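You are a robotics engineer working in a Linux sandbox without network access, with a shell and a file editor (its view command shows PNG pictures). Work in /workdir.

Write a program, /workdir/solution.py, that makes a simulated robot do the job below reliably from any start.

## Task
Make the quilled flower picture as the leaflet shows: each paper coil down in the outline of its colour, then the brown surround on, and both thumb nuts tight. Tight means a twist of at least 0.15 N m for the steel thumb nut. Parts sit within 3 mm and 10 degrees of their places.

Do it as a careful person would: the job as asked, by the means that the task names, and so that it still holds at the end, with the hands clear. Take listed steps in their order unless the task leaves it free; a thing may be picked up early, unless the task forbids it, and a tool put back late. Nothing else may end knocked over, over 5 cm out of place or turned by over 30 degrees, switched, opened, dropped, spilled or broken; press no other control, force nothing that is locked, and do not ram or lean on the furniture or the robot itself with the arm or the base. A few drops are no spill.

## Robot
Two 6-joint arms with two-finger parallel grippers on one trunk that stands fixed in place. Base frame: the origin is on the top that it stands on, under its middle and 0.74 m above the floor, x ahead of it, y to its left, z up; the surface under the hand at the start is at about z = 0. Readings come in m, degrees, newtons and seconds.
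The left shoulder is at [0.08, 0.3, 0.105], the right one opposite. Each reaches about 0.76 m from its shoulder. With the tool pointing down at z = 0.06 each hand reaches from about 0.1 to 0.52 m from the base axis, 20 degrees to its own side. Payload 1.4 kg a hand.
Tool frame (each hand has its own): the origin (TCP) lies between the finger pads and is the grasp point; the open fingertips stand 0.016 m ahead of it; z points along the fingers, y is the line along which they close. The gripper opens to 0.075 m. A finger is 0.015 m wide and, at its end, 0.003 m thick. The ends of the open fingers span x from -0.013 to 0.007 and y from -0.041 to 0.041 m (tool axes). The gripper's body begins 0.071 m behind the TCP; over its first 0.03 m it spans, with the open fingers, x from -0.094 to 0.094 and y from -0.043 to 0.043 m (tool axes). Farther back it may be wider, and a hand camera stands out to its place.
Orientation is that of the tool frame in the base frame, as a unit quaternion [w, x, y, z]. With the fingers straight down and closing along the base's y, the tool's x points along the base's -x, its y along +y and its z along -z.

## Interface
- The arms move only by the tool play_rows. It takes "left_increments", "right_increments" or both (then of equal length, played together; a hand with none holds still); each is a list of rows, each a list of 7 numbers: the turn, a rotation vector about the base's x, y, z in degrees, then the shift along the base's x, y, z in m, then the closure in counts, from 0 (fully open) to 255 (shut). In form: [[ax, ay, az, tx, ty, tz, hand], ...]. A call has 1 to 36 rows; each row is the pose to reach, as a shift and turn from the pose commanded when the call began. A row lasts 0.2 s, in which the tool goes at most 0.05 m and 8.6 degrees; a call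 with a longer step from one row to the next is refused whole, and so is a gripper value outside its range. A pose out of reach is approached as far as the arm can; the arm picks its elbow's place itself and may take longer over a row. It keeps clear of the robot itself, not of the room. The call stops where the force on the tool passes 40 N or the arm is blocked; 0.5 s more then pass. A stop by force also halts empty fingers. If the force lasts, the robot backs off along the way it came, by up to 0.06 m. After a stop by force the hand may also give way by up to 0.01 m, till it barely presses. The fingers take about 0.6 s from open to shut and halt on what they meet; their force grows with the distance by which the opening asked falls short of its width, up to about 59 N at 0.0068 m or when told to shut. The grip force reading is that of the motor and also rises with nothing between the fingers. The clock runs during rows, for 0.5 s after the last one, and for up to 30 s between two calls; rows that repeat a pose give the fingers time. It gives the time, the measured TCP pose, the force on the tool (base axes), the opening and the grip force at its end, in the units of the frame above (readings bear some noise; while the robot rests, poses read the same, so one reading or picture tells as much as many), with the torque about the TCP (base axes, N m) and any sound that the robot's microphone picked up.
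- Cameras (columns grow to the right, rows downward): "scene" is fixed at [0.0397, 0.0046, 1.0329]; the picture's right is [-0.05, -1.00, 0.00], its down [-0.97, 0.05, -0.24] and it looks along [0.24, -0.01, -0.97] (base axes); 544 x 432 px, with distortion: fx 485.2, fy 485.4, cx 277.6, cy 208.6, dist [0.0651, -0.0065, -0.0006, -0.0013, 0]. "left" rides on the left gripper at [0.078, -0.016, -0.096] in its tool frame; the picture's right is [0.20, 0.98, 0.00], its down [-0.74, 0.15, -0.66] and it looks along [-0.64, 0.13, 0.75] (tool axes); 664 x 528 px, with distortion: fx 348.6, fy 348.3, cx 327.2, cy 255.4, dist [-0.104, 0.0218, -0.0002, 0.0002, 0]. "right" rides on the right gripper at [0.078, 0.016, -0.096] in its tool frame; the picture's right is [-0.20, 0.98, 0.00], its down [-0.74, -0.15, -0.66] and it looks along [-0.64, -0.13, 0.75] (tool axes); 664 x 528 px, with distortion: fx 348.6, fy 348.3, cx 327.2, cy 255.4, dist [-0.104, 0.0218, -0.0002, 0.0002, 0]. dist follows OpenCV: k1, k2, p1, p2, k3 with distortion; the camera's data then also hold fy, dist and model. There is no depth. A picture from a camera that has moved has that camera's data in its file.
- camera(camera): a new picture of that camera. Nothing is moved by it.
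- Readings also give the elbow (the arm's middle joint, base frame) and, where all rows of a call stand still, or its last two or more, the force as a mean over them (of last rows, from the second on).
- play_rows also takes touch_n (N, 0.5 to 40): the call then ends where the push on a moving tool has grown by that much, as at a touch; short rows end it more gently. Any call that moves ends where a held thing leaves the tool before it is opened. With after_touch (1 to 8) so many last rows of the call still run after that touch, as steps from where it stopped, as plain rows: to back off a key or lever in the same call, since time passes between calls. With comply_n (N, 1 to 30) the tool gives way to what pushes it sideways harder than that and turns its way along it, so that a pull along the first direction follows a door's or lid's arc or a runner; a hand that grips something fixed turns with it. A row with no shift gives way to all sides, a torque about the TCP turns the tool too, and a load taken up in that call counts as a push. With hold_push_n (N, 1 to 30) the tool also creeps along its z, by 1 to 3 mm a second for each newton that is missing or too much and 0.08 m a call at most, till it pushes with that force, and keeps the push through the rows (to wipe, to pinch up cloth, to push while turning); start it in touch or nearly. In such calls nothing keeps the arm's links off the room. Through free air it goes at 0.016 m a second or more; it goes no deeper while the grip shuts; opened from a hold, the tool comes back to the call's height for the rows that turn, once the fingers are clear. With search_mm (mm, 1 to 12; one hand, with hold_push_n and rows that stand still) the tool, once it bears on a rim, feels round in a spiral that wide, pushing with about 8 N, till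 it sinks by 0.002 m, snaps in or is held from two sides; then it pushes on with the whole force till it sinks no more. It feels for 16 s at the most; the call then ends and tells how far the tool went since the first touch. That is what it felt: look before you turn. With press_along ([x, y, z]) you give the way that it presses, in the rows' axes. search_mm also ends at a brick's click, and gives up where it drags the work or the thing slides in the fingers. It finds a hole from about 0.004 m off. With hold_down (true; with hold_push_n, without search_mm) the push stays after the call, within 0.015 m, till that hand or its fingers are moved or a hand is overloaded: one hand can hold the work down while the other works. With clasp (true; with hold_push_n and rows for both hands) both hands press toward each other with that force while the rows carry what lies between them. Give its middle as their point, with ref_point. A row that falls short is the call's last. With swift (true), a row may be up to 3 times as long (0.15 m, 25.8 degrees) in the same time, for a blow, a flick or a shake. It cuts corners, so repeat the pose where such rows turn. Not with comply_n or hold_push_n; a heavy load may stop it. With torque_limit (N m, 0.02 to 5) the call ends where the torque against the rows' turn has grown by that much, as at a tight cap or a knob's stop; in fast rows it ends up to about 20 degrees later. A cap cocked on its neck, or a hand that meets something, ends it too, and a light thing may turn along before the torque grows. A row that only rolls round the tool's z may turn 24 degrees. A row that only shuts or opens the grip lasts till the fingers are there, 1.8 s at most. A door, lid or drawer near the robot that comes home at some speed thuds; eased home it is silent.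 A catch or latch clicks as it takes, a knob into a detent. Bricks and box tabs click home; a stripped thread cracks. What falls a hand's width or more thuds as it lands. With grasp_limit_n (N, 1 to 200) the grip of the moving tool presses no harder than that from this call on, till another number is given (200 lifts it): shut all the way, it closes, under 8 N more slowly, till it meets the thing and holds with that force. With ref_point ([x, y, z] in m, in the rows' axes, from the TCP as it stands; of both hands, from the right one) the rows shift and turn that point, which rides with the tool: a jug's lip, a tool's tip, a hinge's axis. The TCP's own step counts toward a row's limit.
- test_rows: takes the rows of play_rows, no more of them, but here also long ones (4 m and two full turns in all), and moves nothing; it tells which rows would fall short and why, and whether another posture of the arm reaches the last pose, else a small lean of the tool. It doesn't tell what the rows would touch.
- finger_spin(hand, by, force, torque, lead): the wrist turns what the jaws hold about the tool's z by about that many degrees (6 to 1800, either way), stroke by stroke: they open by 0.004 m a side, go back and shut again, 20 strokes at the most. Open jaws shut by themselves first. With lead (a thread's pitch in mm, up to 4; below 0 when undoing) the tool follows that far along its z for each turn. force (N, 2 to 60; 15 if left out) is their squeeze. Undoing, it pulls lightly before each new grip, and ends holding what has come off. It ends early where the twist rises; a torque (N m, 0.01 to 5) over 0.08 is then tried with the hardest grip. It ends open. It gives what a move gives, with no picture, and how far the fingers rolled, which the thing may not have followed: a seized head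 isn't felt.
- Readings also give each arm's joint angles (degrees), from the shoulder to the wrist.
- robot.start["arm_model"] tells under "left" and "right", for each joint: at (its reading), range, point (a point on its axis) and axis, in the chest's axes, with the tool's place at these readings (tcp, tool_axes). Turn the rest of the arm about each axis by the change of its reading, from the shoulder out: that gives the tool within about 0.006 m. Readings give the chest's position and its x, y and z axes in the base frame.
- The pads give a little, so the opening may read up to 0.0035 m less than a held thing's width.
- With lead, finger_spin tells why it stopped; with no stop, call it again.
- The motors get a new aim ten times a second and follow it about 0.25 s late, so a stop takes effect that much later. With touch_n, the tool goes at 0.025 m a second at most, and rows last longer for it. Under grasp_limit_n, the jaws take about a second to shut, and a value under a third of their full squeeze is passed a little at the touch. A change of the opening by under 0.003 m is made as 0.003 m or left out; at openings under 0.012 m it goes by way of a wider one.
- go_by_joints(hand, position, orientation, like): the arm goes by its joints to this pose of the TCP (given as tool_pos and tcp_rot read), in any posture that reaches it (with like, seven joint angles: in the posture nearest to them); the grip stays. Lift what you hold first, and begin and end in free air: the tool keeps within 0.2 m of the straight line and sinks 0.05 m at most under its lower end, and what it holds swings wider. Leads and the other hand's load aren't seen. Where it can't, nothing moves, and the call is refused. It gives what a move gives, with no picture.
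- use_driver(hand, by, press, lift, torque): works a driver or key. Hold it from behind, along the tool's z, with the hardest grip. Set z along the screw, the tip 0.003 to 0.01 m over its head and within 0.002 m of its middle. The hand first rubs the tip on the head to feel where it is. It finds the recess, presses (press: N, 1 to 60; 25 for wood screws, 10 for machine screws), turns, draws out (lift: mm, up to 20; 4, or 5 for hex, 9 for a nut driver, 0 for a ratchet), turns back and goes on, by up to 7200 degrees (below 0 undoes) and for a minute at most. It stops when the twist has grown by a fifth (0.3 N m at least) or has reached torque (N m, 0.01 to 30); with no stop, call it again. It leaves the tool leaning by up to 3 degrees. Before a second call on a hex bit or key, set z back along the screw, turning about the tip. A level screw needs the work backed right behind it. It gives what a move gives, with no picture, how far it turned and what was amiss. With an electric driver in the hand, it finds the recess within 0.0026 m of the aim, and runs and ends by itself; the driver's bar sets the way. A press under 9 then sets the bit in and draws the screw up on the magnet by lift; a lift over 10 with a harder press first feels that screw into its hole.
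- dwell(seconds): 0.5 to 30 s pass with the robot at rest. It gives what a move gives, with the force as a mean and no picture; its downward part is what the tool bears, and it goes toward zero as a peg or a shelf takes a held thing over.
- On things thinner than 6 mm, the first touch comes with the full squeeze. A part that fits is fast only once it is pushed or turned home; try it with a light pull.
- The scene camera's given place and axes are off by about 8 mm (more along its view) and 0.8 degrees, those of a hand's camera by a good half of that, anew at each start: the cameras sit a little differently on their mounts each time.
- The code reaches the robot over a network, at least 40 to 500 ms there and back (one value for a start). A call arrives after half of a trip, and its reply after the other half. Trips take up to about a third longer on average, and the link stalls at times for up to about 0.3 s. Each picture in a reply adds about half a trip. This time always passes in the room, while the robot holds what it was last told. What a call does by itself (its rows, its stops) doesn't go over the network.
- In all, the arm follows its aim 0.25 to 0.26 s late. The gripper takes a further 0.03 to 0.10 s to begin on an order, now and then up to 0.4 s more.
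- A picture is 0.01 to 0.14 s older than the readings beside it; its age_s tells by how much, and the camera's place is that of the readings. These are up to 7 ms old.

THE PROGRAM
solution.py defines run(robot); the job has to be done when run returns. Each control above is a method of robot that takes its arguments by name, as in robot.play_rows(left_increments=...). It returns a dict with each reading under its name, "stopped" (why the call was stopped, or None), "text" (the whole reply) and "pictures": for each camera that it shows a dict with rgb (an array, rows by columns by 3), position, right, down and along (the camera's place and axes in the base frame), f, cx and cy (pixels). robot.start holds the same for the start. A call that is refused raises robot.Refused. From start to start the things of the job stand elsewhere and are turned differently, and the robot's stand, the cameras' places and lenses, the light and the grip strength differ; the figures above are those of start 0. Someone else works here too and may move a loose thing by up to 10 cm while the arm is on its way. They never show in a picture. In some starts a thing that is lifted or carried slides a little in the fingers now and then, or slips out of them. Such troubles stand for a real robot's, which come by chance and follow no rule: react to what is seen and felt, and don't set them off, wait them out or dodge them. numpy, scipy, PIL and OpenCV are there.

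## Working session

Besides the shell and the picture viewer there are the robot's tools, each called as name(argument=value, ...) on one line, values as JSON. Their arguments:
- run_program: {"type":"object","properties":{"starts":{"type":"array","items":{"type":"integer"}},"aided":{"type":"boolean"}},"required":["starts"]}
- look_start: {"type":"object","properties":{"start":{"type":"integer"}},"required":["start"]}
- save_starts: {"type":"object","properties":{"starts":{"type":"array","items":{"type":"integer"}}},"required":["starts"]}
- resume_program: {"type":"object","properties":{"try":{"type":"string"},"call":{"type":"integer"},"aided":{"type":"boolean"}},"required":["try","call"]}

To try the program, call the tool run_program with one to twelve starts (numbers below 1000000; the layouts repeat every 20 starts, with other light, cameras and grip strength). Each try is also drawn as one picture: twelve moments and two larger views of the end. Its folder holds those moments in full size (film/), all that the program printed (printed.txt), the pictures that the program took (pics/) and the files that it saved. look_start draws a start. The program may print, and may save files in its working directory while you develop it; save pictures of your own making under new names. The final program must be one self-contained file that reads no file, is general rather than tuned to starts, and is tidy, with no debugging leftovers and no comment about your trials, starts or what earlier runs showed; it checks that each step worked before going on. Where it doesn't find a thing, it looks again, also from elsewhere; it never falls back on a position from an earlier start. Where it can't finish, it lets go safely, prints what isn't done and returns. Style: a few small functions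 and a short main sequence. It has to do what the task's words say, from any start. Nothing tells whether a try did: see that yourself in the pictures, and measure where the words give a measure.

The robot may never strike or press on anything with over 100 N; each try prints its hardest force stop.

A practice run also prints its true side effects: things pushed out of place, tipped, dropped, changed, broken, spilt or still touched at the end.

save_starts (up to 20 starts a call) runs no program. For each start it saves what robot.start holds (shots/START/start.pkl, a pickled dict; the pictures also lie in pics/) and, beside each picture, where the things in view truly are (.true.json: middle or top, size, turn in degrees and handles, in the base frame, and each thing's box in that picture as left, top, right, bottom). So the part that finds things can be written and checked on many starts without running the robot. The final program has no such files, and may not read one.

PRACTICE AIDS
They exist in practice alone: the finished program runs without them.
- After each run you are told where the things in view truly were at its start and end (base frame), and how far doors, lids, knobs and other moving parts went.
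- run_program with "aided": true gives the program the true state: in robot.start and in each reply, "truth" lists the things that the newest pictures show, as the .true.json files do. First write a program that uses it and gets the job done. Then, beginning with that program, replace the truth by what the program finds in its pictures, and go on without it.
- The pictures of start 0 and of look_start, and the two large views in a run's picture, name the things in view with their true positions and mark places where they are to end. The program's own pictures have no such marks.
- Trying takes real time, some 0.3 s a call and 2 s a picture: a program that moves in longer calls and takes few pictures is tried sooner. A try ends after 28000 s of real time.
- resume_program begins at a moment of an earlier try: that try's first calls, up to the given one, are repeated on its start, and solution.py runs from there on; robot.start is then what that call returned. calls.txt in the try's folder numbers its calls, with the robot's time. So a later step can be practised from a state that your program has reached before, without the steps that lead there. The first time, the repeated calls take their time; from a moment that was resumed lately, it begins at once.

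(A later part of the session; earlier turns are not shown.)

```bash
cd /workdir && cat src/e_bench.py src/f_plan.py
```

```text
# ---------------------------------------------------------------- the bench

LEAFLET_FOOT, LEAFLET_WIDTH, LEAFLET_SLOPE = 230, 420, 2.0
WORK_AREA = np.array([(-260, -540), (330, 430)])
SEARCH_SPOTS = [(0, 0)] + [(x, y) for y in (-130, -280, -420, 130, 300) for x in (-110, 40, 170)]
COUNTS = Counter([place.colour for place in FLOWER + NUTS] + ["brown"])


def first_sight(robot):
    """The newest readings, a scene picture and the camera's true pose; draws the hands back if they hide the flower."""
    reply = shown = robot.start
    for _ in range(4):
        view = View(shown["pictures"]["scene"])
        camera = find_flower(view)
        if camera is not None:
            return reply, view, camera
        back = [[0, 0, 0, -.02 * row, 0, 0, 0] for row in (1, 2, 3, 3)]
        reply = robot.play_rows(left_increments=back, right_increments=back)
        shown = robot.camera(camera="scene")
    raise Setback("the flower is not in sight")


class Bench:
    """All that is known of the room: the arms, the loose things and what is already in its place."""

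    def __init__(self, robot):
        self.robot, self.things, self.placed, self.tried = robot, [], {}, set()
        self.panel, self.tint = pose(), np.zeros(2)
        reply, view, self.camera = first_sight(robot)
        base = self.camera @ inv(view.pose)
        self.base = about(Z, yaw_of(base)) @ pose(-np.r_[inv(base)[:2, 3], 0])
        self.arms = [Arm(robot, side, self.base) for side in ("left", "right")]
        for arm in self.arms:
            arm.take_readings(reply)
        self.map_fixtures(-450, 450)

    def map_fixtures(self, leaflet_right, leaflet_left):
        self.fixed = ground = Ground()
        ground.add(BOARD, BOARD_TOP)
        ground.add(PANEL, PANEL_TOP)
        for part in rectangle(-114, 114, -20, 20), rectangle(-20, 20, -124, 124):
            ground.add(part, 25)
        for place in FLOWER:
            ground.add(rim_of(place, 3, 0), RIM_TOP)
        for stud in STUDS:
            ground.add(stud + 3.5 * COMPASS, STUD_TOP)
        for y in 190, 340:
            ground.add(rectangle(-105, 105, y - 6, y + 6), BATTEN_TOP)
        for x in range(0, 134, 4):
            ground.add(rectangle(LEAFLET_FOOT + x, 440, leaflet_right, leaflet_left), 8 + LEAFLET_SLOPE * x)
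        ground.add(self.base[:2, 3] + 60 * COMPASS, 400)
        for arm in self.arms:
            ground.add(arm.root[:2, 3] + 48 * COMPASS, 400)
            ground.add(carried(arm.root, at_height(rectangle(-44, 44, -110, 110), 0)), 60)
        ground.add(rectangle(-600, 600, -950, -620), 600)
        ground.add(rectangle(440, 600, -950, 950), 600)
        ground.add(rectangle(-200, 600, 435, 950), 125)

    def ground(self, without=None, margin=0):
        ground = Ground()
        ground.map[:] = self.fixed.map
        for thing in self.things + list(self.placed.values()):
            for part in [] if thing is without else thing.shape.parts:
                part = carried(thing.pose, part)
                ground.add(part, part[:, 2].max(), margin and margin + 2 * thing.rough)
        return ground

    def park(self, arm):
        """Folds an arm out to its side, as far as there is room."""
        if not arm.parked:
            tools = arm.root @ about(Z, arm.outward * np.arange(75, -1, -15)) @ pose((180, 0, 50)) @ DOWN
            ground = self.ground()
            free = ground.clearance(tools, hand(FULL_OPENING)) > 0
            arm.travel(tools[free.argmax() if free.any() else -1], ground)
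            arm.parked = True

    def take(self, arm=None):
        """Parks all arms but this one."""
        for other in self.arms:
            if other is not arm:
                self.park(other)
        return arm

    @property
    def landmarks(self):
        marks = PANEL_MARKS.copy()
        marks[:, :3] = carried(self.panel, marks[:, :3])
        return np.vstack([GRID_MARKS, marks])

    def look(self, arm):
        """A picture that updates the hand's pose and that of the panel, which has some play in its holder."""
        view, ground = arm.picture(), self.ground()
        arm.locate_camera(view, self.landmarks, ground)
        fit = track_thing(view, in_sight(PANEL_MARKS, view, ground, 220), self.panel,
                          spread((.5, .5, 0), (0, 0, .3)), 2, view.log[..., 2], 3)
        if fit.found.sum() > 50 and fit.found.mean() > .6:
            self.panel = fit.pose
        return view

    def scene(self):
        view = View(self.robot.camera(camera="scene")["pictures"]["scene"], self.tint)
        view.pose = self.camera
        for arm in self.arms:
            joints = np.array(links(arm.root, arm.joints))[:, :3, 3]
            for i, radius in (2, 55), (3, 55), (4, 95):
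                view.cover(view.hidden, joints[i:i + 2], radius * view.scale(joints[i]))
            view.cover(view.hidden, carried(arm.tool, hand(FULL_OPENING)), 3)
        return view

    def board_tint(self, view):
        """A camera's colour cast, from the bare board in its picture."""
        points = at_height(lattice(np.arange(-80, 200, 12.5), np.arange(-387, 150, 12.5)), BOARD_TOP)
        points = points[view.sees(points) & ~self.ground().hides(points, view.pose[:3, 3])]
        return np.median(sample(view.chroma, view.project(points)), 0) - BOARD_CHROMA if len(points) > 20 else 0

    def measure_room(self):
        """Fixes the scene camera's pose and colour cast, and finds where the leaflet stands."""
        self.take()
        view = self.scene()
        self.camera = view.pose = track(view.log[..., 2], lambda T, points: view.project(points, T),
                                        in_sight(self.landmarks, view, self.ground(), 2000), view.pose,
                                        spread(15, 1.5), 6).pose
        self.tint = self.tint + self.board_tint(view)
        view, ys = self.scene(), np.arange(-500, 500, 2.)
        sheet = np.array([[(LEAFLET_FOOT + 6 + z / LEAFLET_SLOPE, y, z) for y in ys] for z in range(0, 90, 3)])
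        pixels = view.project(sheet)
        white = (norm(sample(view.chroma, pixels), axis=-1) < .15) & (sample(view.grey, pixels) > 4.8)
        middle = ys[np.convolve(np.minimum(white.mean(0), .15), np.ones(LEAFLET_WIDTH // 2), "same").argmax()]
        self.map_fixtures(middle - LEAFLET_WIDTH / 2 - 12, middle + LEAFLET_WIDTH / 2 + 12)
        self.survey(view, SHAPES)

    def go_see(self, spot, distance, yaw=0.0, arms=None, opening=FULL_OPENING):
        """Points a hand at a spot, turned by about yaw from straight out; gives the arm that does it."""
        choices, ground, options = lattice(yaw + np.arange(-90, 91, 15), np.arange(0, 46, 5)), self.ground(), []
        for arm in arms or self.arms:
            out = spot - arm.root[:3, 3]
            tools = (pose(spot, np.degrees(np.arctan2(out[1], out[0])) * Z) @ about(Y, -choices[:, 1])
                     @ about(Z, choices[:, 0]) @ DOWN @ pose((-10, 0, -distance)))
            costs = effort(arm, tools, ground, FULL_OPENING) + np.abs(choices - (yaw, 0)) @ (.2, .6) + 8 * arm.parked
            options.append((costs.min(), arm, tools[costs.argmin()]))
        cost, arm, tool = min(options, key=lambda option: option[0])
        if cost == np.inf:
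            raise Setback("that spot can't be looked at")
        self.take(arm).travel(tool, ground, opening)
        return arm

    def calibrate(self, arm):
        """Looks at the flower from several sides until the hand knows its fingers and its place."""
        fingers = places = 0
        for yaw, distance, opening in ((0, 150, 75), (60, 130, 45), (-60, 110, 30), (30, 170, 60), (-30, 120, 50)):
            self.go_see(np.array([-10, 0, PANEL_TOP]), distance, yaw, [arm], opening)
            view = arm.picture()
            fingers += arm.measure_mount(view)
            camera = None if places else find_flower(view)
            if places or camera is not None:
                start = None if places else camera @ inv(arm.mount)
                located = arm.locate_camera(view, self.landmarks, self.ground(), start)
                arm.tint = arm.tint + located * self.board_tint(view)
                places += located
            if fingers >= 2 and places >= 3:
                break
        return fingers > 0 and places > 0

    # ---- loose things

    def occupied(self, view, place):
        """Whether a close picture shows a coil that hides part of its outline's rim."""
        rim = view.project(carried(self.panel, rim_of(place, 2.2, RIM_TOP)))
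        hidden = sample(view.coloured(place.colour), rim).mean()
        return view.scale(place.pose[:3, 3]) > 1.4 and view.sees(place.pose[None, :3, 3], 30).all() and hidden > .1

    def painted(self, view, colour):
        """A mask of the panel's own patches of a colour, and of coils that are in place."""
        mask = np.zeros_like(view.hidden)
        for place in FLOWER:
            if place.colour == colour and not self.occupied(view, place):
                view.cover(mask, np.vstack([rim_of(place, 1.5, z) for z in (PANEL_TOP, RIM_TOP)]), 1)
        for thing in self.placed.values():
            view.cover(mask, thing.corners, 2)
        for stem in STEMS if colour == "green" else []:
            view.cover(mask, at_height(np.array(stem), PANEL_TOP), 1 + 2 * view.scale(np.zeros(3)))
        return mask

    def in_work_area(self, spot):
        inside = (WORK_AREA[0] < spot[:2]).all() and (spot[:2] < WORK_AREA[1]).all()
        return inside and spot[2] < (62 if spot[0] < LEAFLET_FOOT else 15)

    def coil_blobs(self, view, colour, scale):
        """Blobs of a colour that may be a loose coil, with their places, and a mask of what can't be told."""
        unknown = self.painted(view, colour) | view.hidden
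        found = []
        for blob in blobs(view.coloured(colour) & ~unknown, 1 + 3.5 * scale):
            spot = self.fixed.hit(view, blob.mean(0), 10)
            size = len(blob) / view.scale(spot) ** 2 / (SHAPES[colour].length * SHAPES[colour].width)
            vivid = np.percentile(sample(view.vividness, blob), 85) > 1.3 * HUES[colour][2]
            if self.in_work_area(spot) and .25 < size < 4 and vivid:
                found.append((blob, spot))
        unknown[[0, -1]] = unknown[:, [0, -1]] = 1
        return found, unknown

    def loose(self, colour):
        return [thing for thing in self.things if thing.colour == colour]

    def sightings(self, view, colour):
        """Poses of the loose things of a colour that a picture shows, the clearest first."""
        if colour == "brown":
            return [T for T in [find_surround(view)] if T is not None]
        if colour == "steel":
            frames = [HOME] + [thing.pose for thing in self.loose("brown")]
            holes = carried(np.array(frames), SURROUND.feet).reshape(-1, 3)
            spots = nut_faces(view, self.fixed, np.r_[WORK_AREA.mean(0), 30], np.ptp(WORK_AREA, axis=0) / 2)
            return [pose(spot) for spot in spots if self.in_work_area(spot) and norm((holes - spot)[:, :2], axis=1).min() > 9]
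        found, unknown = self.coil_blobs(view, colour, view.scale(view.on_level(view.middle, 25)[0]))
        fits = [fit_coil(view, SHAPES[colour], blob, unknown, self.fixed) for blob, _ in found]
        return [T for _, T in sorted(fits, key=lambda fit: fit[0])]

    def survey(self, view, colours):
        """Adds what a picture newly shows; things that are out of sight are kept."""
        for colour in colours:
            count, known = COUNTS[colour] - sum(place.colour == colour for place in self.placed), self.loose(colour)
            seen = [next((thing for thing in known if apart(thing.pose, T) < 14), Thing(colour, T))
                    for T in (self.sightings(view, colour) if count else [])]
            self.things = [thing for thing in self.things if thing not in known] + list(dict.fromkeys(seen + known))[:count]

    def fit_near(self, view, thing):
        """The pose of a thing that lies about where it was, or None."""
        was, ground = thing.pose, self.ground(thing)
        if thing.shape is SURROUND:
            return fit_surround(view, ground, was)
        if thing.shape is NUT:
            return fit_nut(view, ground, was)
        for place in FLOWER:
            if place.colour == thing.colour and apart(place.pose, was) < 12:
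                T = fit_place(view, thing.shape, self.panel @ place.pose)[0]
                if T is not None:
                    return T
        found, unknown = self.coil_blobs(view, thing.colour, view.scale(was[:3, 3]))
        close = [blob for blob, spot in found if apart(pose(spot), was) < 30]
        return fit_coil(view, thing.shape, max(close, key=len), unknown, ground, was[:3, 2])[1] if close else None

    def observe(self, arm, thing):
        """Takes a close look at a thing; it is forgotten if it isn't about where it was."""
        T = self.fit_near(self.look(arm), thing)
        if T is None:
            self.things.remove(thing)
            raise Setback(f"the {thing.colour} part is not where it was")
        thing.pose, thing.rough = T, False

    def find(self, colour, home):
        """The loose thing of a colour nearest to home; looks again with the arms away, and with the hands."""
        if len(self.loose(colour)) < COUNTS[colour] - sum(place.colour == colour for place in self.placed):
            self.take()
        self.survey(self.scene(), [other for other in SHAPES if other != "brown" or colour == "brown"])
        for spot in at_height(np.array(SEARCH_SPOTS), BOARD_TOP):
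            if not self.loose(colour):
                self.survey(self.look(self.go_see(spot, 170)), [colour])
        if not self.loose(colour):
            raise Setback(f"no {colour} part is in sight")
        return min(self.loose(colour), key=lambda thing: apart(thing.pose, home))

    def inspect(self, place):
        """Looks, if need be from several sides, what is in a place; tells whether it sits as it should."""
        found = None
        for yaw in 0, 45, -45:
            view = self.look(self.go_see(place.pose[:3, 3], 55, yaw))
            T, sits = fit_place(view, place.shape, self.panel @ place.pose)
            note("inspect", place.colour, sits, None if T is None else gap(self.panel @ place.pose, T)[:3], None if T is None else slant(T))
            if T is not None:
                found = T
            elif found is None and place.shape is not NUT and self.occupied(view, place):
                found = raised(place.pose, place.shape.depth)
            if sits:
                break
        self.placed.pop(place, None)
        if found is not None:
            self.things = [thing for thing in self.things if thing.colour != place.colour or apart(thing.pose, found) > 16]
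            if sits:
                self.placed[place] = Thing(place.colour, self.panel @ place.pose, rough=False)
            else:
                self.things.insert(0, Thing(place.colour, found))
        return sits


# ---------------------------------------------------------------- planning grasps

PLAY, HOVER, RUN_UP, ROLL = 12, 13, 22, (40, -32)
Grasps = namedtuple("Grasps", "tools width costs rolls")
Move = namedtuple("Move", "cost arm tool width release final")


def effort(arm, tools, ground, opening):
    """How awkward tool poses are for an arm; infinite where it can't reach or the hand would hit something."""
    costs = np.full(tools.shape[:-2], np.inf)
    likely = joints_for(inv(arm.root) @ tools)[1] > -12
    likely[likely] = ground.clearance(tools[likely], hand(opening)) > .5
    if likely.any():
        room = arm.solve(tools[likely])[2]
        costs[likely] = np.where(room > 2.5, np.maximum(0, 12 - room), np.inf)
    for end in arm.dead_ends:
        costs += 100 * near(tools, end, 35, 25)
    return costs + np.maximum(0, 170 - norm((tools - arm.neighbour)[..., :2, 3], axis=-1))


def picking_effort(arm, tools, ground, opening):
    """The effort of grasps together with the way to them."""
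    return effort(arm, np.array([tools, tools @ pose(-RUN_UP * Z)]), ground, opening).max(0)


def on_side(thing):
    return 50 <= slant(thing.pose) < 130


def grasps(thing, turn, tilts, floor):
    """Tool poses, in the thing's frame, that pinch it with level jaws, floor mm above its lowest point.

    At turn 0 the jaws close across a flat thing, or on the faces of one that lies on its side.
    A positive tilt lowers the camera."""
    across = thing.pose[:3, 2 if on_side(thing) else 1]
    headings = np.degrees(np.arctan2(across[1], across[0])) + turn + np.array([-90, 90])
    if thing.shape.round and not on_side(thing):
        headings = np.arange(0, 360, 20)
    choices = lattice(headings, tilts)
    tools = about(Z, choices[:, 0]) @ DOWN @ about(Y, -choices[:, 1]) @ pose((1, 0, 5 - TIP))
    spans = tools[:, :3, 1] @ (thing.corners - thing.pose[:3, 3]).T
    touching = [np.exp(side - side.max(1, keepdims=True)) for side in (spans, -spans)]
    places = sum(weights @ thing.corners / weights.sum(1, keepdims=True) for weights in touching) / 2
    places[:, 2] = thing.corners[:, 2].min() + floor - carried(tools, finger(1, 0))[..., 2].min(1)
    return Grasps(inv(thing.pose) @ pose(places) @ tools, np.ptp(spans, axis=1).max(), .2 * np.abs(choices[:, 1]),
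                  np.zeros(len(tools)))


def carrying_grasps(thing):
    """All grasps that will do to move a thing somewhere else."""
    turns = {0: 0} if thing.shape.round and not on_side(thing) else {0: 0, 90: 8, 14: 12, -14: 12, 78: 14, 102: 14,
                                                                    66: 20, 114: 20}
    sets = [(grasps(thing, turn, range(-30, 41, 10), floor), cost + floor)
            for turn, cost in turns.items() for floor in (3, 7, 11)]
    return [found._replace(costs=found.costs + cost) for found, cost in sets]


def useful_grasps(thing):
    """The grasps that bring a thing on: into its place if it is upright, else a quarter roll toward that."""
    if thing.upright:
        found = grasps(thing, 0, (-10, 0, 10, 20), thing.shape.floor)
        return found._replace(costs=3 * found.costs)
    found = grasps(thing, 90, ROLL, 3)
    rolls = np.resize([ROLL[0] - ROLL[1], ROLL[1] - ROLL[0]], len(found.tools))
    after = slant(thing.pose @ found.tools @ about(Y, rolls) @ inv(found.tools))
    return found._replace(costs=np.where(after < slant(thing.pose) - 40, 8 * (rolls < 0), np.inf), rolls=rolls)


def ending_efforts(bench, arm, thing, found, goals):
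    """For each grasp and goal, the effort of letting the thing go there."""
    if not thing.upright:
        return np.zeros((len(found.tools), 1))
    tools = goals @ found.tools[:, None]
    costs = effort(arm, raised(tools, np.reshape((0, thing.shape.depth + HOVER), (2, 1, 1))), bench.ground(thing),
                   found.width + 7)
    return costs.max(0) + .03 * np.abs(arm.solve(tools)[1][..., 5])


def free_spots(bench, ground):
    """Level places with room round them, those near both arms first."""
    spots = at_height(lattice(np.arange(-230, 190, 15), np.arange(-330, 200, 15)), 0)
    spots[:, 2] = ground.height(spots)
    inner, outer = (ground.height(spots[:, None] + at_height(np.vstack([r * COMPASS for r in radii]), 0)) - spots[:, 2:]
                    for radii in ((8, 16, 24), (32, 42)))
    spots = spots[(np.abs(inner).max(1) == 0) & (outer.max(1) <= 12) & (spots[:, 2] <= PANEL_TOP)]
    spots = spots[np.argsort(norm(spots - carried(bench.base, np.array([(260, 0, 0)])), axis=1))]
    chosen = []
    for spot in spots:
        if len(chosen) < 30 and all(norm(spot - other) > 35 for other in chosen):
            chosen.append(spot)
    return np.array(chosen)


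def best_set_down(bench, arm, thing, grasp, width, roll, goals):
    """Where and how to put a thing down, rolled in the hand, so that the step after is easy: cost and pose."""
    ground = bench.ground(thing, 2)
    spots, yaws = free_spots(bench, ground), about(Z, np.arange(0, 360, 30))

    def laid(angle):
        T = thing.pose @ grasp @ about(Y, angle) @ inv(grasp)
        T[:3, 3] = 0
        return (pose(spots)[:, None] @ yaws @ resting(thing.shape, T, .5)).reshape(-1, 4, 4)

    releases, rests = laid(roll), laid(90 * np.sign(roll))
    costs = effort(arm, releases @ grasp, ground, width + PLAY)
    costs += np.repeat(.15 * np.arange(len(spots)) + 4 * (spots[:, 2] == 0), len(yaws))
    usable = np.argsort(costs)[:min(200, np.isfinite(costs).sum())]
    if not len(usable):
        return np.inf, None
    then = Thing(thing.colour, rests[usable[0]])
    found, outlook = useful_grasps(then), np.full(len(usable), 60.)
    for other in bench.arms:
        ends = found.costs + ending_efforts(bench, other, then, found, goals).min(1)
        best = np.argsort(ends, kind="stable")[:6]
        starts = picking_effort(other, rests[usable, None] @ found.tools[best], ground, found.width + PLAY + 4)
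        outlook = np.minimum(outlook, (1.5 * starts + ends[best]).min(1) + 2 * (other is not arm))
    costs = costs[usable] + outlook
    return costs.min(), releases[usable[costs.argmin()]]


def ranked_picks(bench, thing, sets):
    """The grasps that some arm can take, the easiest first."""
    ground, picks = bench.ground(thing, 2), []
    for arm in bench.arms:
        for found in sets:
            tools = thing.pose @ found.tools
            way = np.minimum(.1 * np.abs(gap(arm.tool, tools)).sum(1), 8) + 3 * arm.parked
            costs = found.costs + way + picking_effort(arm, tools, ground, found.width + PLAY)
            picks += [(costs[i], arm, found, i) for i in np.flatnonzero(costs < np.inf)]
    return sorted(picks, key=lambda pick: pick[0])


def plan(bench, thing, goal):
    """The best next move: straight to a goal if possible, else a roll, else a carry to a better spot."""
    goals = goal @ about(Z, thing.shape.twists)
    useful, moves = useful_grasps(thing), []
    picks = ranked_picks(bench, thing, [useful] if abs((slant(thing.pose) + 45) % 90 - 45) < 8 else [])
    if thing.upright:
        ends = {arm: ending_efforts(bench, arm, thing, useful, goals) for arm in bench.arms}
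        moves = [Move(cost + ends[arm][i].min(), arm, thing.pose @ useful.tools[i], useful.width,
                      goals[ends[arm][i].argmin()], True) for cost, arm, _, i in picks]
        picks = []
    for _ in range(2):
        for cost, arm, found, i in picks[:4]:
            more, release = best_set_down(bench, arm, thing, found.tools[i], found.width, found.rolls[i], goals)
            moves.append(Move(cost + more + 40, arm, thing.pose @ found.tools[i], found.width, release, False))
        best = min(moves, key=lambda move: move.cost, default=None)
        if best and best.cost < np.inf:
            return best
        picks = ranked_picks(bench, thing, carrying_grasps(thing))
    raise Setback(f"the {thing.colour} part can't be grasped")
```

```bash
cd /workdir && cat src/g_acts.py; cat dev.py; ls -la runs/016_start2 | head -30; ls runs
```

```text
# ---------------------------------------------------------------- carrying parts

def approach(bench, thing, goal):
    """Looks at a thing from above, plans the next move, and checks from just over the thing where it lies."""
    for _ in range(2):
        bench.observe(bench.go_see(thing.pose[:3, 3], 60), thing)
        move = plan(bench, thing, goal)
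        arm, opening = bench.take(move.arm), move.width + PLAY
        depth = thing.corners[:, 2].max() + 4 - carried(move.tool, finger(1, opening))[:, 2].min()
        arm.travel(move.tool @ pose(depth / move.tool[2, 2] * Z), bench.ground(), opening)
        fit = fit_again(bench.look(arm), thing.shape, thing.pose, bench.ground(thing))
        note("  close", fit.score, gap(thing.pose, fit.pose))
        if fit.score > .8 * thing.shape.clear:
            shift, thing.pose = pose((fit.pose - thing.pose)[:3, 3]), fit.pose
            return move._replace(tool=shift @ move.tool)
    return move


def pick(bench, arm, thing, tool, width):
    """Grips a thing, and looks while it is held down, as its height is known then."""
    arm.glide(tool, 6)
    if not near(arm.tool, tool, 1, 1):
        arm.glide(tool)
    thing.rough = True
    touch = raised(arm.tool, -2)
    arm.grip(thing.shape.force, width)
    arm.press(touch)
    before = arm.tool
    bench.look(arm)
    note("  gripped", gap(tool, arm.tool)[:3], gap(before, arm.tool)[:3])
    arm.load, thing.held = thing, inv(arm.tool) @ thing.pose


def square(thing):
    """Allows for the jaws, which centre an upright thing and set it square to them."""
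    handle = thing.held @ pose(thing.shape.handle)
    roll = np.degrees(np.arctan(handle[1, 2] / handle[2, 2]))
    thing.held = nudge(handle, (0, -handle[1, 3], 0, roll, 0, 0)) @ pose(-thing.shape.handle)


def release(arm, play):
    """Opens the hand by a little and rises."""
    arm.load = None
    arm.open_to(arm.opening + play if arm.opening > 5 else FULL_OPENING / 2)
    arm.rise()


def lay_down(bench, thing, T):
    """Notes that a thing was let go at a pose and has tipped onto its nearest side."""
    fall = unit(np.cross(Z, T[:3, 2])) * (90 * round(slant(T) / 90) - slant(T))
    T = nudge(T, np.r_[0, 0, 0, fall])
    thing.pose, thing.rough = raised(T, -bench.ground(thing).clearance(T, thing.shape.corners)), True


def let_go(bench):
    """After a setback: lowers what a hand still holds onto what lies under it, and opens the hand."""
    for arm in bench.arms:
        thing, arm.load = arm.load, None
        if thing is not None:
            points = np.vstack([carried(thing.held, thing.shape.corners), hand(arm.opening + 8)])
            drop = max(bench.ground(thing).clearance(arm.tool, points), 0)
            lay_down(bench, thing, arm.tool @ thing.held)
            if arm.opening > 5:
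                arm.press(raised(arm.tool, -drop))
        if arm.closure == SHUT:
            release(arm, 8)


def set_down(bench, arm, goal):
    if goal is None:
        raise Setback("there is no room to put a part down")
    thing = arm.load
    tool = goal @ inv(thing.held)
    arm.travel(raised(tool, 10), bench.ground(thing))
    thing.pose = arm.tool @ thing.held
    bench.look(arm)
    arm.press(tool)
    lay_down(bench, thing, arm.tool @ thing.held)
    release(arm, PLAY + 1)


def in_hand(bench, arm):
    """Looks how the load lies between the fingers; a picture can't tell its depth, and only a clear pitch counts."""
    thing = arm.load
    thing.pose = arm.tool @ thing.held
    view = bench.look(arm)
    view.pose = arm.mount
    if thing.shape is SURROUND:
        fit = fit_bar(view, thing.held)
    else:
        view.hidden[:] = 0
        twist = 20 if thing.shape.round else 4
        fit = track_face(view, thing.shape, thing.held, spread((1.5, .7, 0), (0, 0, twist)), 5)
        starts = nudge(thing.held, np.outer([0] if fit.score > .75 else [0, 14, -14, 28, -28], np.r_[0, 0, 0, Y]))
        pitched = best_fit(track_face(view, thing.shape, start, spread((3, 1, 0), (1, 10, twist)), 8) for start in starts)
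        note("  in hand", fit.score, gap(thing.held, fit.pose)[[0, 1, 5]], "pitched", pitched.score, gap(fit.pose, pitched.pose)[[0, 1, 3, 4]], arm.opening)
        if pitched.score > fit.score + .04 and not near(fit.pose, pitched.pose, 1.5, 3.5):
            fit = pitched
    if fit.score > .7 * thing.shape.clear:
        thing.held = fit.pose
    thing.pose = arm.tool @ thing.held


def carry_to(bench, arm, move, goal, feet):
    """Moves the load to a pose on the panel, looks, and gives how far these of its points are off."""
    thing = arm.load

    def due():
        T = bench.panel @ goal
        return T @ about(Z, thing.shape.round * (yaw_of(thing.pose) - yaw_of(T)))

    move(due() @ inv(thing.held))
    in_hand(bench, arm)
    off = carried(thing.pose, feet) - carried(due(), feet)
    note("   off", goal[2, 3], off[0], off[len(off) // 2], arm.reply[arm.side + "_ft_force"])
    return off


def lower_into(bench, arm, above, below, feet):
    """Lines the load up and lowers it; tells whether it went in."""
    for tolerance in .6, .8, 1, np.inf:
        if norm(carry_to(bench, arm, arm.glide, above, feet)[:, :2], axis=1).max() < tolerance:
            break
    off = carry_to(bench, arm, arm.press, below, feet)
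    return off[:, 2].max() < 3.2 and norm(off[:, :2], axis=1).max() < 3.2


def seat(bench, arm, goal):
    """Puts the load into its place and tells whether it went in; where it catches, the touch tells its depth."""
    thing = arm.load
    feet, mouth = thing.shape.feet, goal[2, 3] - thing.shape.height / 2 + thing.shape.depth
    square(thing)
    arm.travel(raised(goal, thing.shape.depth + HOVER) @ inv(thing.held), bench.ground(thing))
    in_hand(bench, arm)
    for _ in range(5):
        if lower_into(bench, arm, raised(goal, thing.shape.depth + 2.5), goal, feet):
            release(arm, 8)
            return True
        error = mouth - .4 - carried(thing.pose, feet)[:, 2].max()
        note("  caught", error)
        thing.held = inv(arm.tool) @ raised(thing.pose, np.clip(error, -4, 4))
    return False


def bring(bench, place):
    """Gets a loose coil or nut into its place, over as many moves as that takes; if it catches, grasps it anew."""
    thing = bench.find(place.colour, place.pose)
    for _ in range(6):
        _, arm, tool, width, goal, final = approach(bench, thing, place.pose)
        note(thing.colour, arm.side, "final" if final else "relay", thing.pose[:3, 3], round(slant(thing.pose)), "tilt", round(180 - slant(tool)))
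        pick(bench, arm, thing, tool, width)
        if final:
            bench.tried.add(place)
            if seat(bench, arm, goal):
                return
            note("Setback: keeps catching")
            goal = best_set_down(bench, arm, thing, inv(thing.held), width, 0, goal[None])[1]
        set_down(bench, arm, goal)


def fill(bench, place):
    """Sees to it that a part sits in its place; tells whether one does."""
    if place in bench.tried and bench.inspect(place):
        return True
    bring(bench, place)
    return bench.inspect(place)


# ---------------------------------------------------------------- the surround

def surround_grasp(bench, surround):
    """The easiest grasp across a hole: the arm, the surround turned so that it is the first hole, grasp and home."""
    ground, options = bench.ground(surround), []
    for turn, heading, tilt, end in lattice((0, 180), (0, 180), (-10, 0, 10, 20), (0, 180)):
        start, home = surround.pose @ about(Z, turn), HOME @ about(Z, end)
        grasp = (pose(SURROUND.handle + (abs(tilt) / 10 - 3) * Z, heading * Z) @ DOWN @ about(Y, -tilt)
                 @ pose(-TIP * Z))
        tools = np.array([raised(T, height) @ grasp for T in (start, home) for height in (0, 45)])
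        cost = .3 * abs(tilt) + norm(gap(start, home)[3:])
        options += [(cost + effort(arm, tools, ground, SURROUND.width + 8).sum(), arm, start, grasp, home)
                    for arm in bench.arms]
    cost, *best = min(options, key=lambda option: option[0])
    if cost == np.inf:
        raise Setback("the surround can't be grasped")
    return best


def lift_surround(bench, surround):
    """Takes the surround up clear of the studs; gives the arm and the pose where it belongs."""
    arm, surround.pose, grasp, home = surround_grasp(bench, surround)
    note(arm.side, gap(DOWN, grasp))
    bench.take(arm).travel(raised(surround.pose, 20) @ grasp, bench.ground(), SURROUND.width + 14)
    if fit_bar(bench.look(arm), surround.pose).score < .4:
        bench.things.remove(surround)
        raise Setback("the surround is not where it was")
    pick(bench, arm, surround, surround.pose @ grasp, SURROUND.width)
    square(surround)
    arm.glide(raised(arm.tool, STUD_TOP + 10 - surround.corners[:, 2].min()))
    in_hand(bench, arm)
    return arm, home


def thread_surround(bench, arm, home):
    """Lowers the hole in the hand over its stud, then the other hole, then both over the studs' shoulders."""
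    def hung(first, second):
        return home @ pose((first + second) / 2 * Z, np.degrees((first - second) / np.ptp(STUDS[:, 1])) * X)

    def threaded(above, below, feet, shifts):
        return any(lower_into(bench, arm, shift @ above, shift @ below, feet) for shift in shifts)

    stud, feet = home @ pose(SURROUND.handle), SURROUND.feet
    slides = pose(np.outer([0, 0, 1.2, -1.2, 2.2, -2.2], X))
    swings = stud @ about(Z, [0, 0, .4, -.4, .8, -.8]) @ inv(stud)
    arm.glide(hung(34, 40) @ inv(arm.load.held), 15)
    in_hand(bench, arm)
    if not (threaded(hung(27, 34), hung(18, 28), feet[:1], slides)
            and threaded(hung(18, 27.5), hung(16, 16), feet[1:], swings)):
        raise Setback("the surround keeps catching")
    if threaded(hung(14.5, 14.5), hung(6, 6), feet, slides[:4]):
        arm.press(bench.panel @ hung(1, 1) @ inv(arm.load.held))
    arm.load.pose = bench.panel @ home
    release(arm, 9)


def surround_sits(bench, surround):
    bench.observe(bench.go_see(surround.pose[:3, 3], 150), surround)
    return any(near(surround.pose, bench.panel @ HOME @ about(Z, end), 2.5, 1.5) for end in (0, 180))


def lay_surround(bench):
    surround = bench.find("brown", HOME)
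    if not surround_sits(bench, surround):
        thread_surround(bench, *lift_surround(bench, surround))
        return surround_sits(bench, surround)
    return True


# ---------------------------------------------------------------- the nuts

TWIST, STROKES = .25, 24


def stroke(arm, nut):
    """Upright tool poses that turn a nut clockwise over the wrist's range and lean on it a little."""
    out = nut[:3, 3] - arm.root[:3, 3]
    yaws = np.degrees(np.arctan2(out[1], out[0])) + np.linspace(80, -80, 23)
    return pose(nut[:3, 3] - 4 * Z, np.outer(yaws, Z)) @ DOWN @ pose((1, 0, -TIP))


def tighten(bench, place):
    """Turns a nut in strokes until it is down on the surround and has twice held against the twist."""
    ground, opening, stops = bench.ground(bench.placed[place]), NUT.width + 8, 0
    arm = bench.take(min(bench.arms, key=lambda arm: effort(arm, stroke(arm, place.pose), ground, opening).max()))
    arm.travel(raised(stroke(arm, place.pose)[0], 15), ground, opening)
    nut = place.pose
    for _ in range(STROKES):
        seen = fit_place(bench.look(arm), NUT, bench.panel @ place.pose)[0]
        nut = nut if seen is None else seen
        tools = stroke(arm, nut)
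        if not near(arm.tool, tools[0], 1.5, 5):
            arm.glide(tools[0], 5)
        arm.grip(NUT.force, NUT.width)
        stops = 0 if arm.play(arm.solve(tools[1:])[0], torque_limit=TWIST) else stops + 1
        note("  turned", nut[2, 3], stops, gap(tools[-1], arm.tool)[[0, 1, 2, 5]], arm.reply[arm.side + "_ft_force"], arm.reply[arm.side + "_ft_torque"][2])
        if stops >= 2 and nut[2, 3] < SURROUND_TOP + NUT.height / 2 + 2.5:
            release(arm, 9)
            return True
        arm.open_to(opening)
        arm.follow(tools[np.abs(gap(tools, arm.tool)[:, 5]).argmin()::-1], 8)
        arm.adjust_trim()
    arm.rise()
    return False


def fasten(bench, place):
    return fill(bench, place) and tighten(bench, place)


# ---------------------------------------------------------------- the job

def persist(bench, step, *arguments, tries=8):
    """Repeats a step until it tells that it has worked."""
    for _ in range(tries):
        try:
            let_go(bench)
            if step(bench, *arguments):
                return True
        except Setback as setback:
            print("Setback:", setback)
    return False


def get_ready(bench):
    bench.measure_room()
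    return all(bench.calibrate(arm) for arm in bench.arms)


def withdraw(bench):
    bench.take()
    return True


def missing_coils(bench):
    """Checks each coil, puts it right if need be, and names those that are not in place."""
    return [f"a {place.colour} coil" for place in FLOWER if not persist(bench, fill, place, tries=5)]


def make_picture(bench):
    """Does the steps in the leaflet's order and gives what is left undone."""
    if not persist(bench, get_ready, tries=3):
        return ["everything, as the hands can't find their bearings"]
    for place in FLOWER:
        persist(bench, fill, place)
    missing = missing_coils(bench)
    if missing:
        return missing + ["the surround", "the nuts"]
    if not persist(bench, lay_surround):
        return ["the surround", "the nuts"]
    loose = ["a nut" for place in NUTS if not persist(bench, fasten, place)]
    return missing_coils(bench) + loose


def run(robot):
    try:
        bench = Bench(robot)
    except Setback as setback:
        print("Nothing is done:", setback)
        return
    undone = make_picture(bench)
    persist(bench, withdraw, tries=3)
    print(f"Not done: {', '.join(undone)}." if undone else "The picture is finished.")




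# ======== development wrapper
import pickle as _pickle, time as _time, traceback as _tb, builtins as _bi, zlib as _zlib, base64 as _b64, io as _io
_run = run
STATE = None


class _Proxy:
    def __init__(self, robot):
        self.shown = 0
        self._r, self.start, self.Refused = robot, robot.start, robot.Refused
        self.log = [("start", {}, self._strip(robot.start))]

    def _strip(self, r):
        r = dict(r)
        if r.get("pictures"):
            r["pictures"] = {k: {a: b for a, b in p.items() if a != "rgb"} for k, p in r["pictures"].items()}
        return r

    def __getattr__(self, name):
        def call(**kw):
            try:
                r = getattr(self._r, name)(**kw)
            except self.Refused as e:
                self.log.append((name, kw, str(e)))
                raise
            self.log.append((name, kw, self._strip(r)))
            return r
        return call


_NOTES = []


def note(*words):
    _NOTES.append(" ".join([f"[{len(_P.log) - 1}]"] + [str(np.round(w, 1) if isinstance(w, np.ndarray) else round(float(w), 2) if isinstance(w, (float, np.floating)) else w) for w in words]))
    if str(words[0]).startswith("Setback") and _P.shown < 8:
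        _P.shown += 1
        _bi.print(_NOTES[-1][:110])


def print(*words):
    note(*words)
    if not str(words[0]).startswith("Setback"):
        _bi.print(_NOTES[-1])


def _plain(o):
    if isinstance(o, Place):
        return ("#", (FLOWER + NUTS).index(o))
    if isinstance(o, dict):
        return {_plain(k): _plain(v) for k, v in o.items()}
    if isinstance(o, set):
        return {_plain(k) for k in o}
    if isinstance(o, (Bench, Arm, Thing, Ground)):
        return ("@", type(o).__name__, {k: _plain(v) for k, v in vars(o).items() if k not in ("robot", "shape", "reply")})
    return [_plain(v) for v in o] if isinstance(o, list) else o


def _live(o, robot):
    if isinstance(o, tuple) and len(o) == 2 and isinstance(o[0], str) and o[0] == "#":
        return (FLOWER + NUTS)[o[1]]
    if isinstance(o, dict):
        return {_live(k, robot): _live(v, robot) for k, v in o.items()}
    if isinstance(o, set):
        return {_live(k, robot) for k in o}
    if isinstance(o, tuple) and len(o) == 3 and isinstance(o[0], str) and o[0] == "@":
        x = object.__new__(globals()[o[1]])
        vars(x).update({k: _live(v, robot) for k, v in o[2].items()}, robot=robot, reply=robot.start)
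        if o[1] == "Thing":
            x.shape = SHAPES[x.colour]
        return x
    return [_live(v, robot) for v in o] if isinstance(o, list) else o


def checkpoint(bench):
    if type(_P._r).__name__ != "Replay":
        open(f"ckpt_{len(_P.log) - 1}.txt", "w").write(_b64.b64encode(_zlib.compress(_pickle.dumps(_plain(bench)))).decode())


def restored(robot):
    return _live(_pickle.loads(_zlib.decompress(_b64.b64decode(STATE))), robot)


def _checked(f):
    def g(bench, *a):
        checkpoint(bench)
        return f(bench, *a)
    return g


bring, lay_surround, tighten = _checked(bring), _checked(lay_surround), _checked(tighten)


def run(robot):
    global _P
    np.set_printoptions(suppress=True, linewidth=200)
    _P = _Proxy(robot)
    t0 = _time.process_time()
    try:
        _run(_P) if STATE is None else resume(restored(_P))
    except Exception:
        _bi.print(_tb.format_exc())
    finally:
        print("cpu", round(_time.process_time() - t0), "robot time", [r["time"] for _, _, r in _P.log if isinstance(r, dict) and "time" in r][-1])
        if type(robot).__name__ != "Replay":
            _pickle.dump(_P.log, open("log.pkl", "wb"))
            open("notes.txt", "w").write("\n".join(_NOTES) + "\n")
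total 1212
drwxr-xr-x  4 agent agent    4096 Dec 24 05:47 .
drwxr-xr-x 41 agent agent    4096 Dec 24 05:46 ..
-rw-r--r--  1 agent agent    1188 Jan  1  1970 calls.txt
drwxr-xr-x  2 agent agent    4096 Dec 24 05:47 film
-rw-r--r--  1 agent agent 1051678 Jan  1  1970 film.png
-rw-r--r--  1 agent agent  155698 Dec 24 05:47 out.pkl
drwxr-xr-x  2 agent agent    4096 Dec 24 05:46 pics
-rw-r--r--  1 agent agent    2712 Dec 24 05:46 printed.txt
-rw-r--r--  1 agent agent     764 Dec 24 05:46 solution.py
002_start1
003_start0
004_start0
005_start0
005_start12
005_start7
005_start9
006_start12
007_start10
007_start3
007_start4
007_start6
009_start2
009_start3
009_start6
009_start7
010_start3
010_start8
011_start10
011_start2
011_start4
011_start7
012_start10
012_start2
012_start4
012_start7
013_start0
013_start1
013_start13
013_start6
014_start0
014_start1
014_start13
014_start6
015_start2
015_start3
015_start4
015_start5
016_start2
```

```bash
cd /workdir && cat runs/016_start2/solution.py; cat runs/016_start2/printed.txt | cut -c1-220; cat runs/016_start2/calls.txt; ls -lt --time-style=full-iso | head -12; wc -l solution.py
```

```text
import numpy as np, pickle
from scipy.spatial.transform import Rotation as R
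def run(robot):
    out=[]
    r=robot.start
    up=[[0,0,0,0,0,0,120]]*3
    r=robot.play_rows(left_increments=up,right_increments=up)
    p=np.array(r['right_tool_pos'])
    first=True
    for yaw in (0,90):
      for x in (0,.03,.06,.09,.12,.15):
        for y in (-.19,-.16,-.13,-.10,-.07):
            rows=[[0,0,yaw*.5,.3-p[0],-.15-p[1],0,120],[0,0,yaw,x-p[0],y-p[1],.12-p[2],120]]+[[0,0,yaw,x-p[0],y-p[1],z-p[2],120] for z in np.arange(.10,.015,-.01)]
            try: t=robot.test_rows(right_increments=rows)
            except robot.Refused as e: t=str(e)
            if first: print(t); first=False
            out.append((yaw,x,y,t))
    pickle.dump(out,open('out.pkl','wb'))
{'stopped': None, 'text': "right hand would fall short: row 7, 8, 9, 10, 11 (row 7: the arm would meet the robot's body; short by 0.005 m and 0.0 degrees; no clear posture reaches the last pose from here)", 'right hand w
1 1.6 s play_rows
2 1.9 s test_rows
3 2.3 s test_rows
4 2.7 s test_rows
5 3.1 s test_rows
6 3.5 s test_rows
7 3.8 s test_rows
8 4.2 s test_rows
9 4.6 s test_rows
10 5.0 s test_rows
11 5.3 s test_rows
12 5.7 s test_rows
13 6.1 s test_rows
14 6.5 s test_rows
15 6.8 s test_rows
16 7.2 s test_rows
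17 7.6 s test_rows
18 8.0 s test_rows
19 8.4 s test_rows
20 8.7 s test_rows
21 9.1 s test_rows
22 9.5 s test_rows
23 9.9 s test_rows
24 10.2 s test_rows
25 10.6 s test_rows
26 11.0 s test_rows
27 11.4 s test_rows
28 11.7 s test_rows
29 12.1 s test_rows
30 12.5 s test_rows
31 12.9 s test_rows
32 13.3 s test_rows
33 13.6 s test_rows
34 14.0 s test_rows
35 14.4 s test_rows
36 14.8 s test_rows
37 15.2 s test_rows
38 15.5 s test_rows
39 15.9 s test_rows
40 16.3 s test_rows
41 16.7 s test_rows
42 17.0 s test_rows
43 17.4 s test_rows
44 17.8 s test_rows
45 18.2 s test_rows
46 18.6 s test_rows
47 18.9 s test_rows
48 19.3 s test_rows
49 19.7 s test_rows
50 20.0 s test_rows
51 20.4 s test_rows
52 20.8 s test_rows
53 21.2 s test_rows
54 21.6 s test_rows
55 21.9 s test_rows
56 22.3 s test_rows
57 22.7 s test_rows
58 23.1 s test_rows
59 23.4 s test_rows
60 23.8 s test_rows
61 24.2 s test_rows
total 724
-rw-r--r--  1 agent agent 86946 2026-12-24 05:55:41.867806046 +0000 solution.py
-rw-r--r--  1 agent agent 83288 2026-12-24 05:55:41.855315856 +0000 quill.py
-rw-r--r--  1 agent agent   508 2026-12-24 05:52:06.803168489 +0000 t60.py
-rw-r--r--  1 agent agent  1108 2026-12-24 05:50:32.595302812 +0000 t59.py
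-rw-r--r--  1 agent agent   188 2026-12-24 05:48:21.655297289 +0000 t58.py
-rw-r--r--  1 agent agent  1404 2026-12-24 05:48:21.639606260 +0000 t33.py
drwxr-xr-x 41 agent agent  4096 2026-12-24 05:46:38.759292949 +0000 runs
-rw-r--r--  1 agent agent   584 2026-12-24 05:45:38.761595021 +0000 t57.py
-rw-r--r--  1 agent agent  1096 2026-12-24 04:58:18.511070847 +0000 t56.py
drwxr-xr-x  2 agent agent  4096 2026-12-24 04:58:18.469858097 +0000 src_v4
-rw-r--r--  1 agent agent   832 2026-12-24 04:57:03.031167438 +0000 t55.py
1817 solution.py
```

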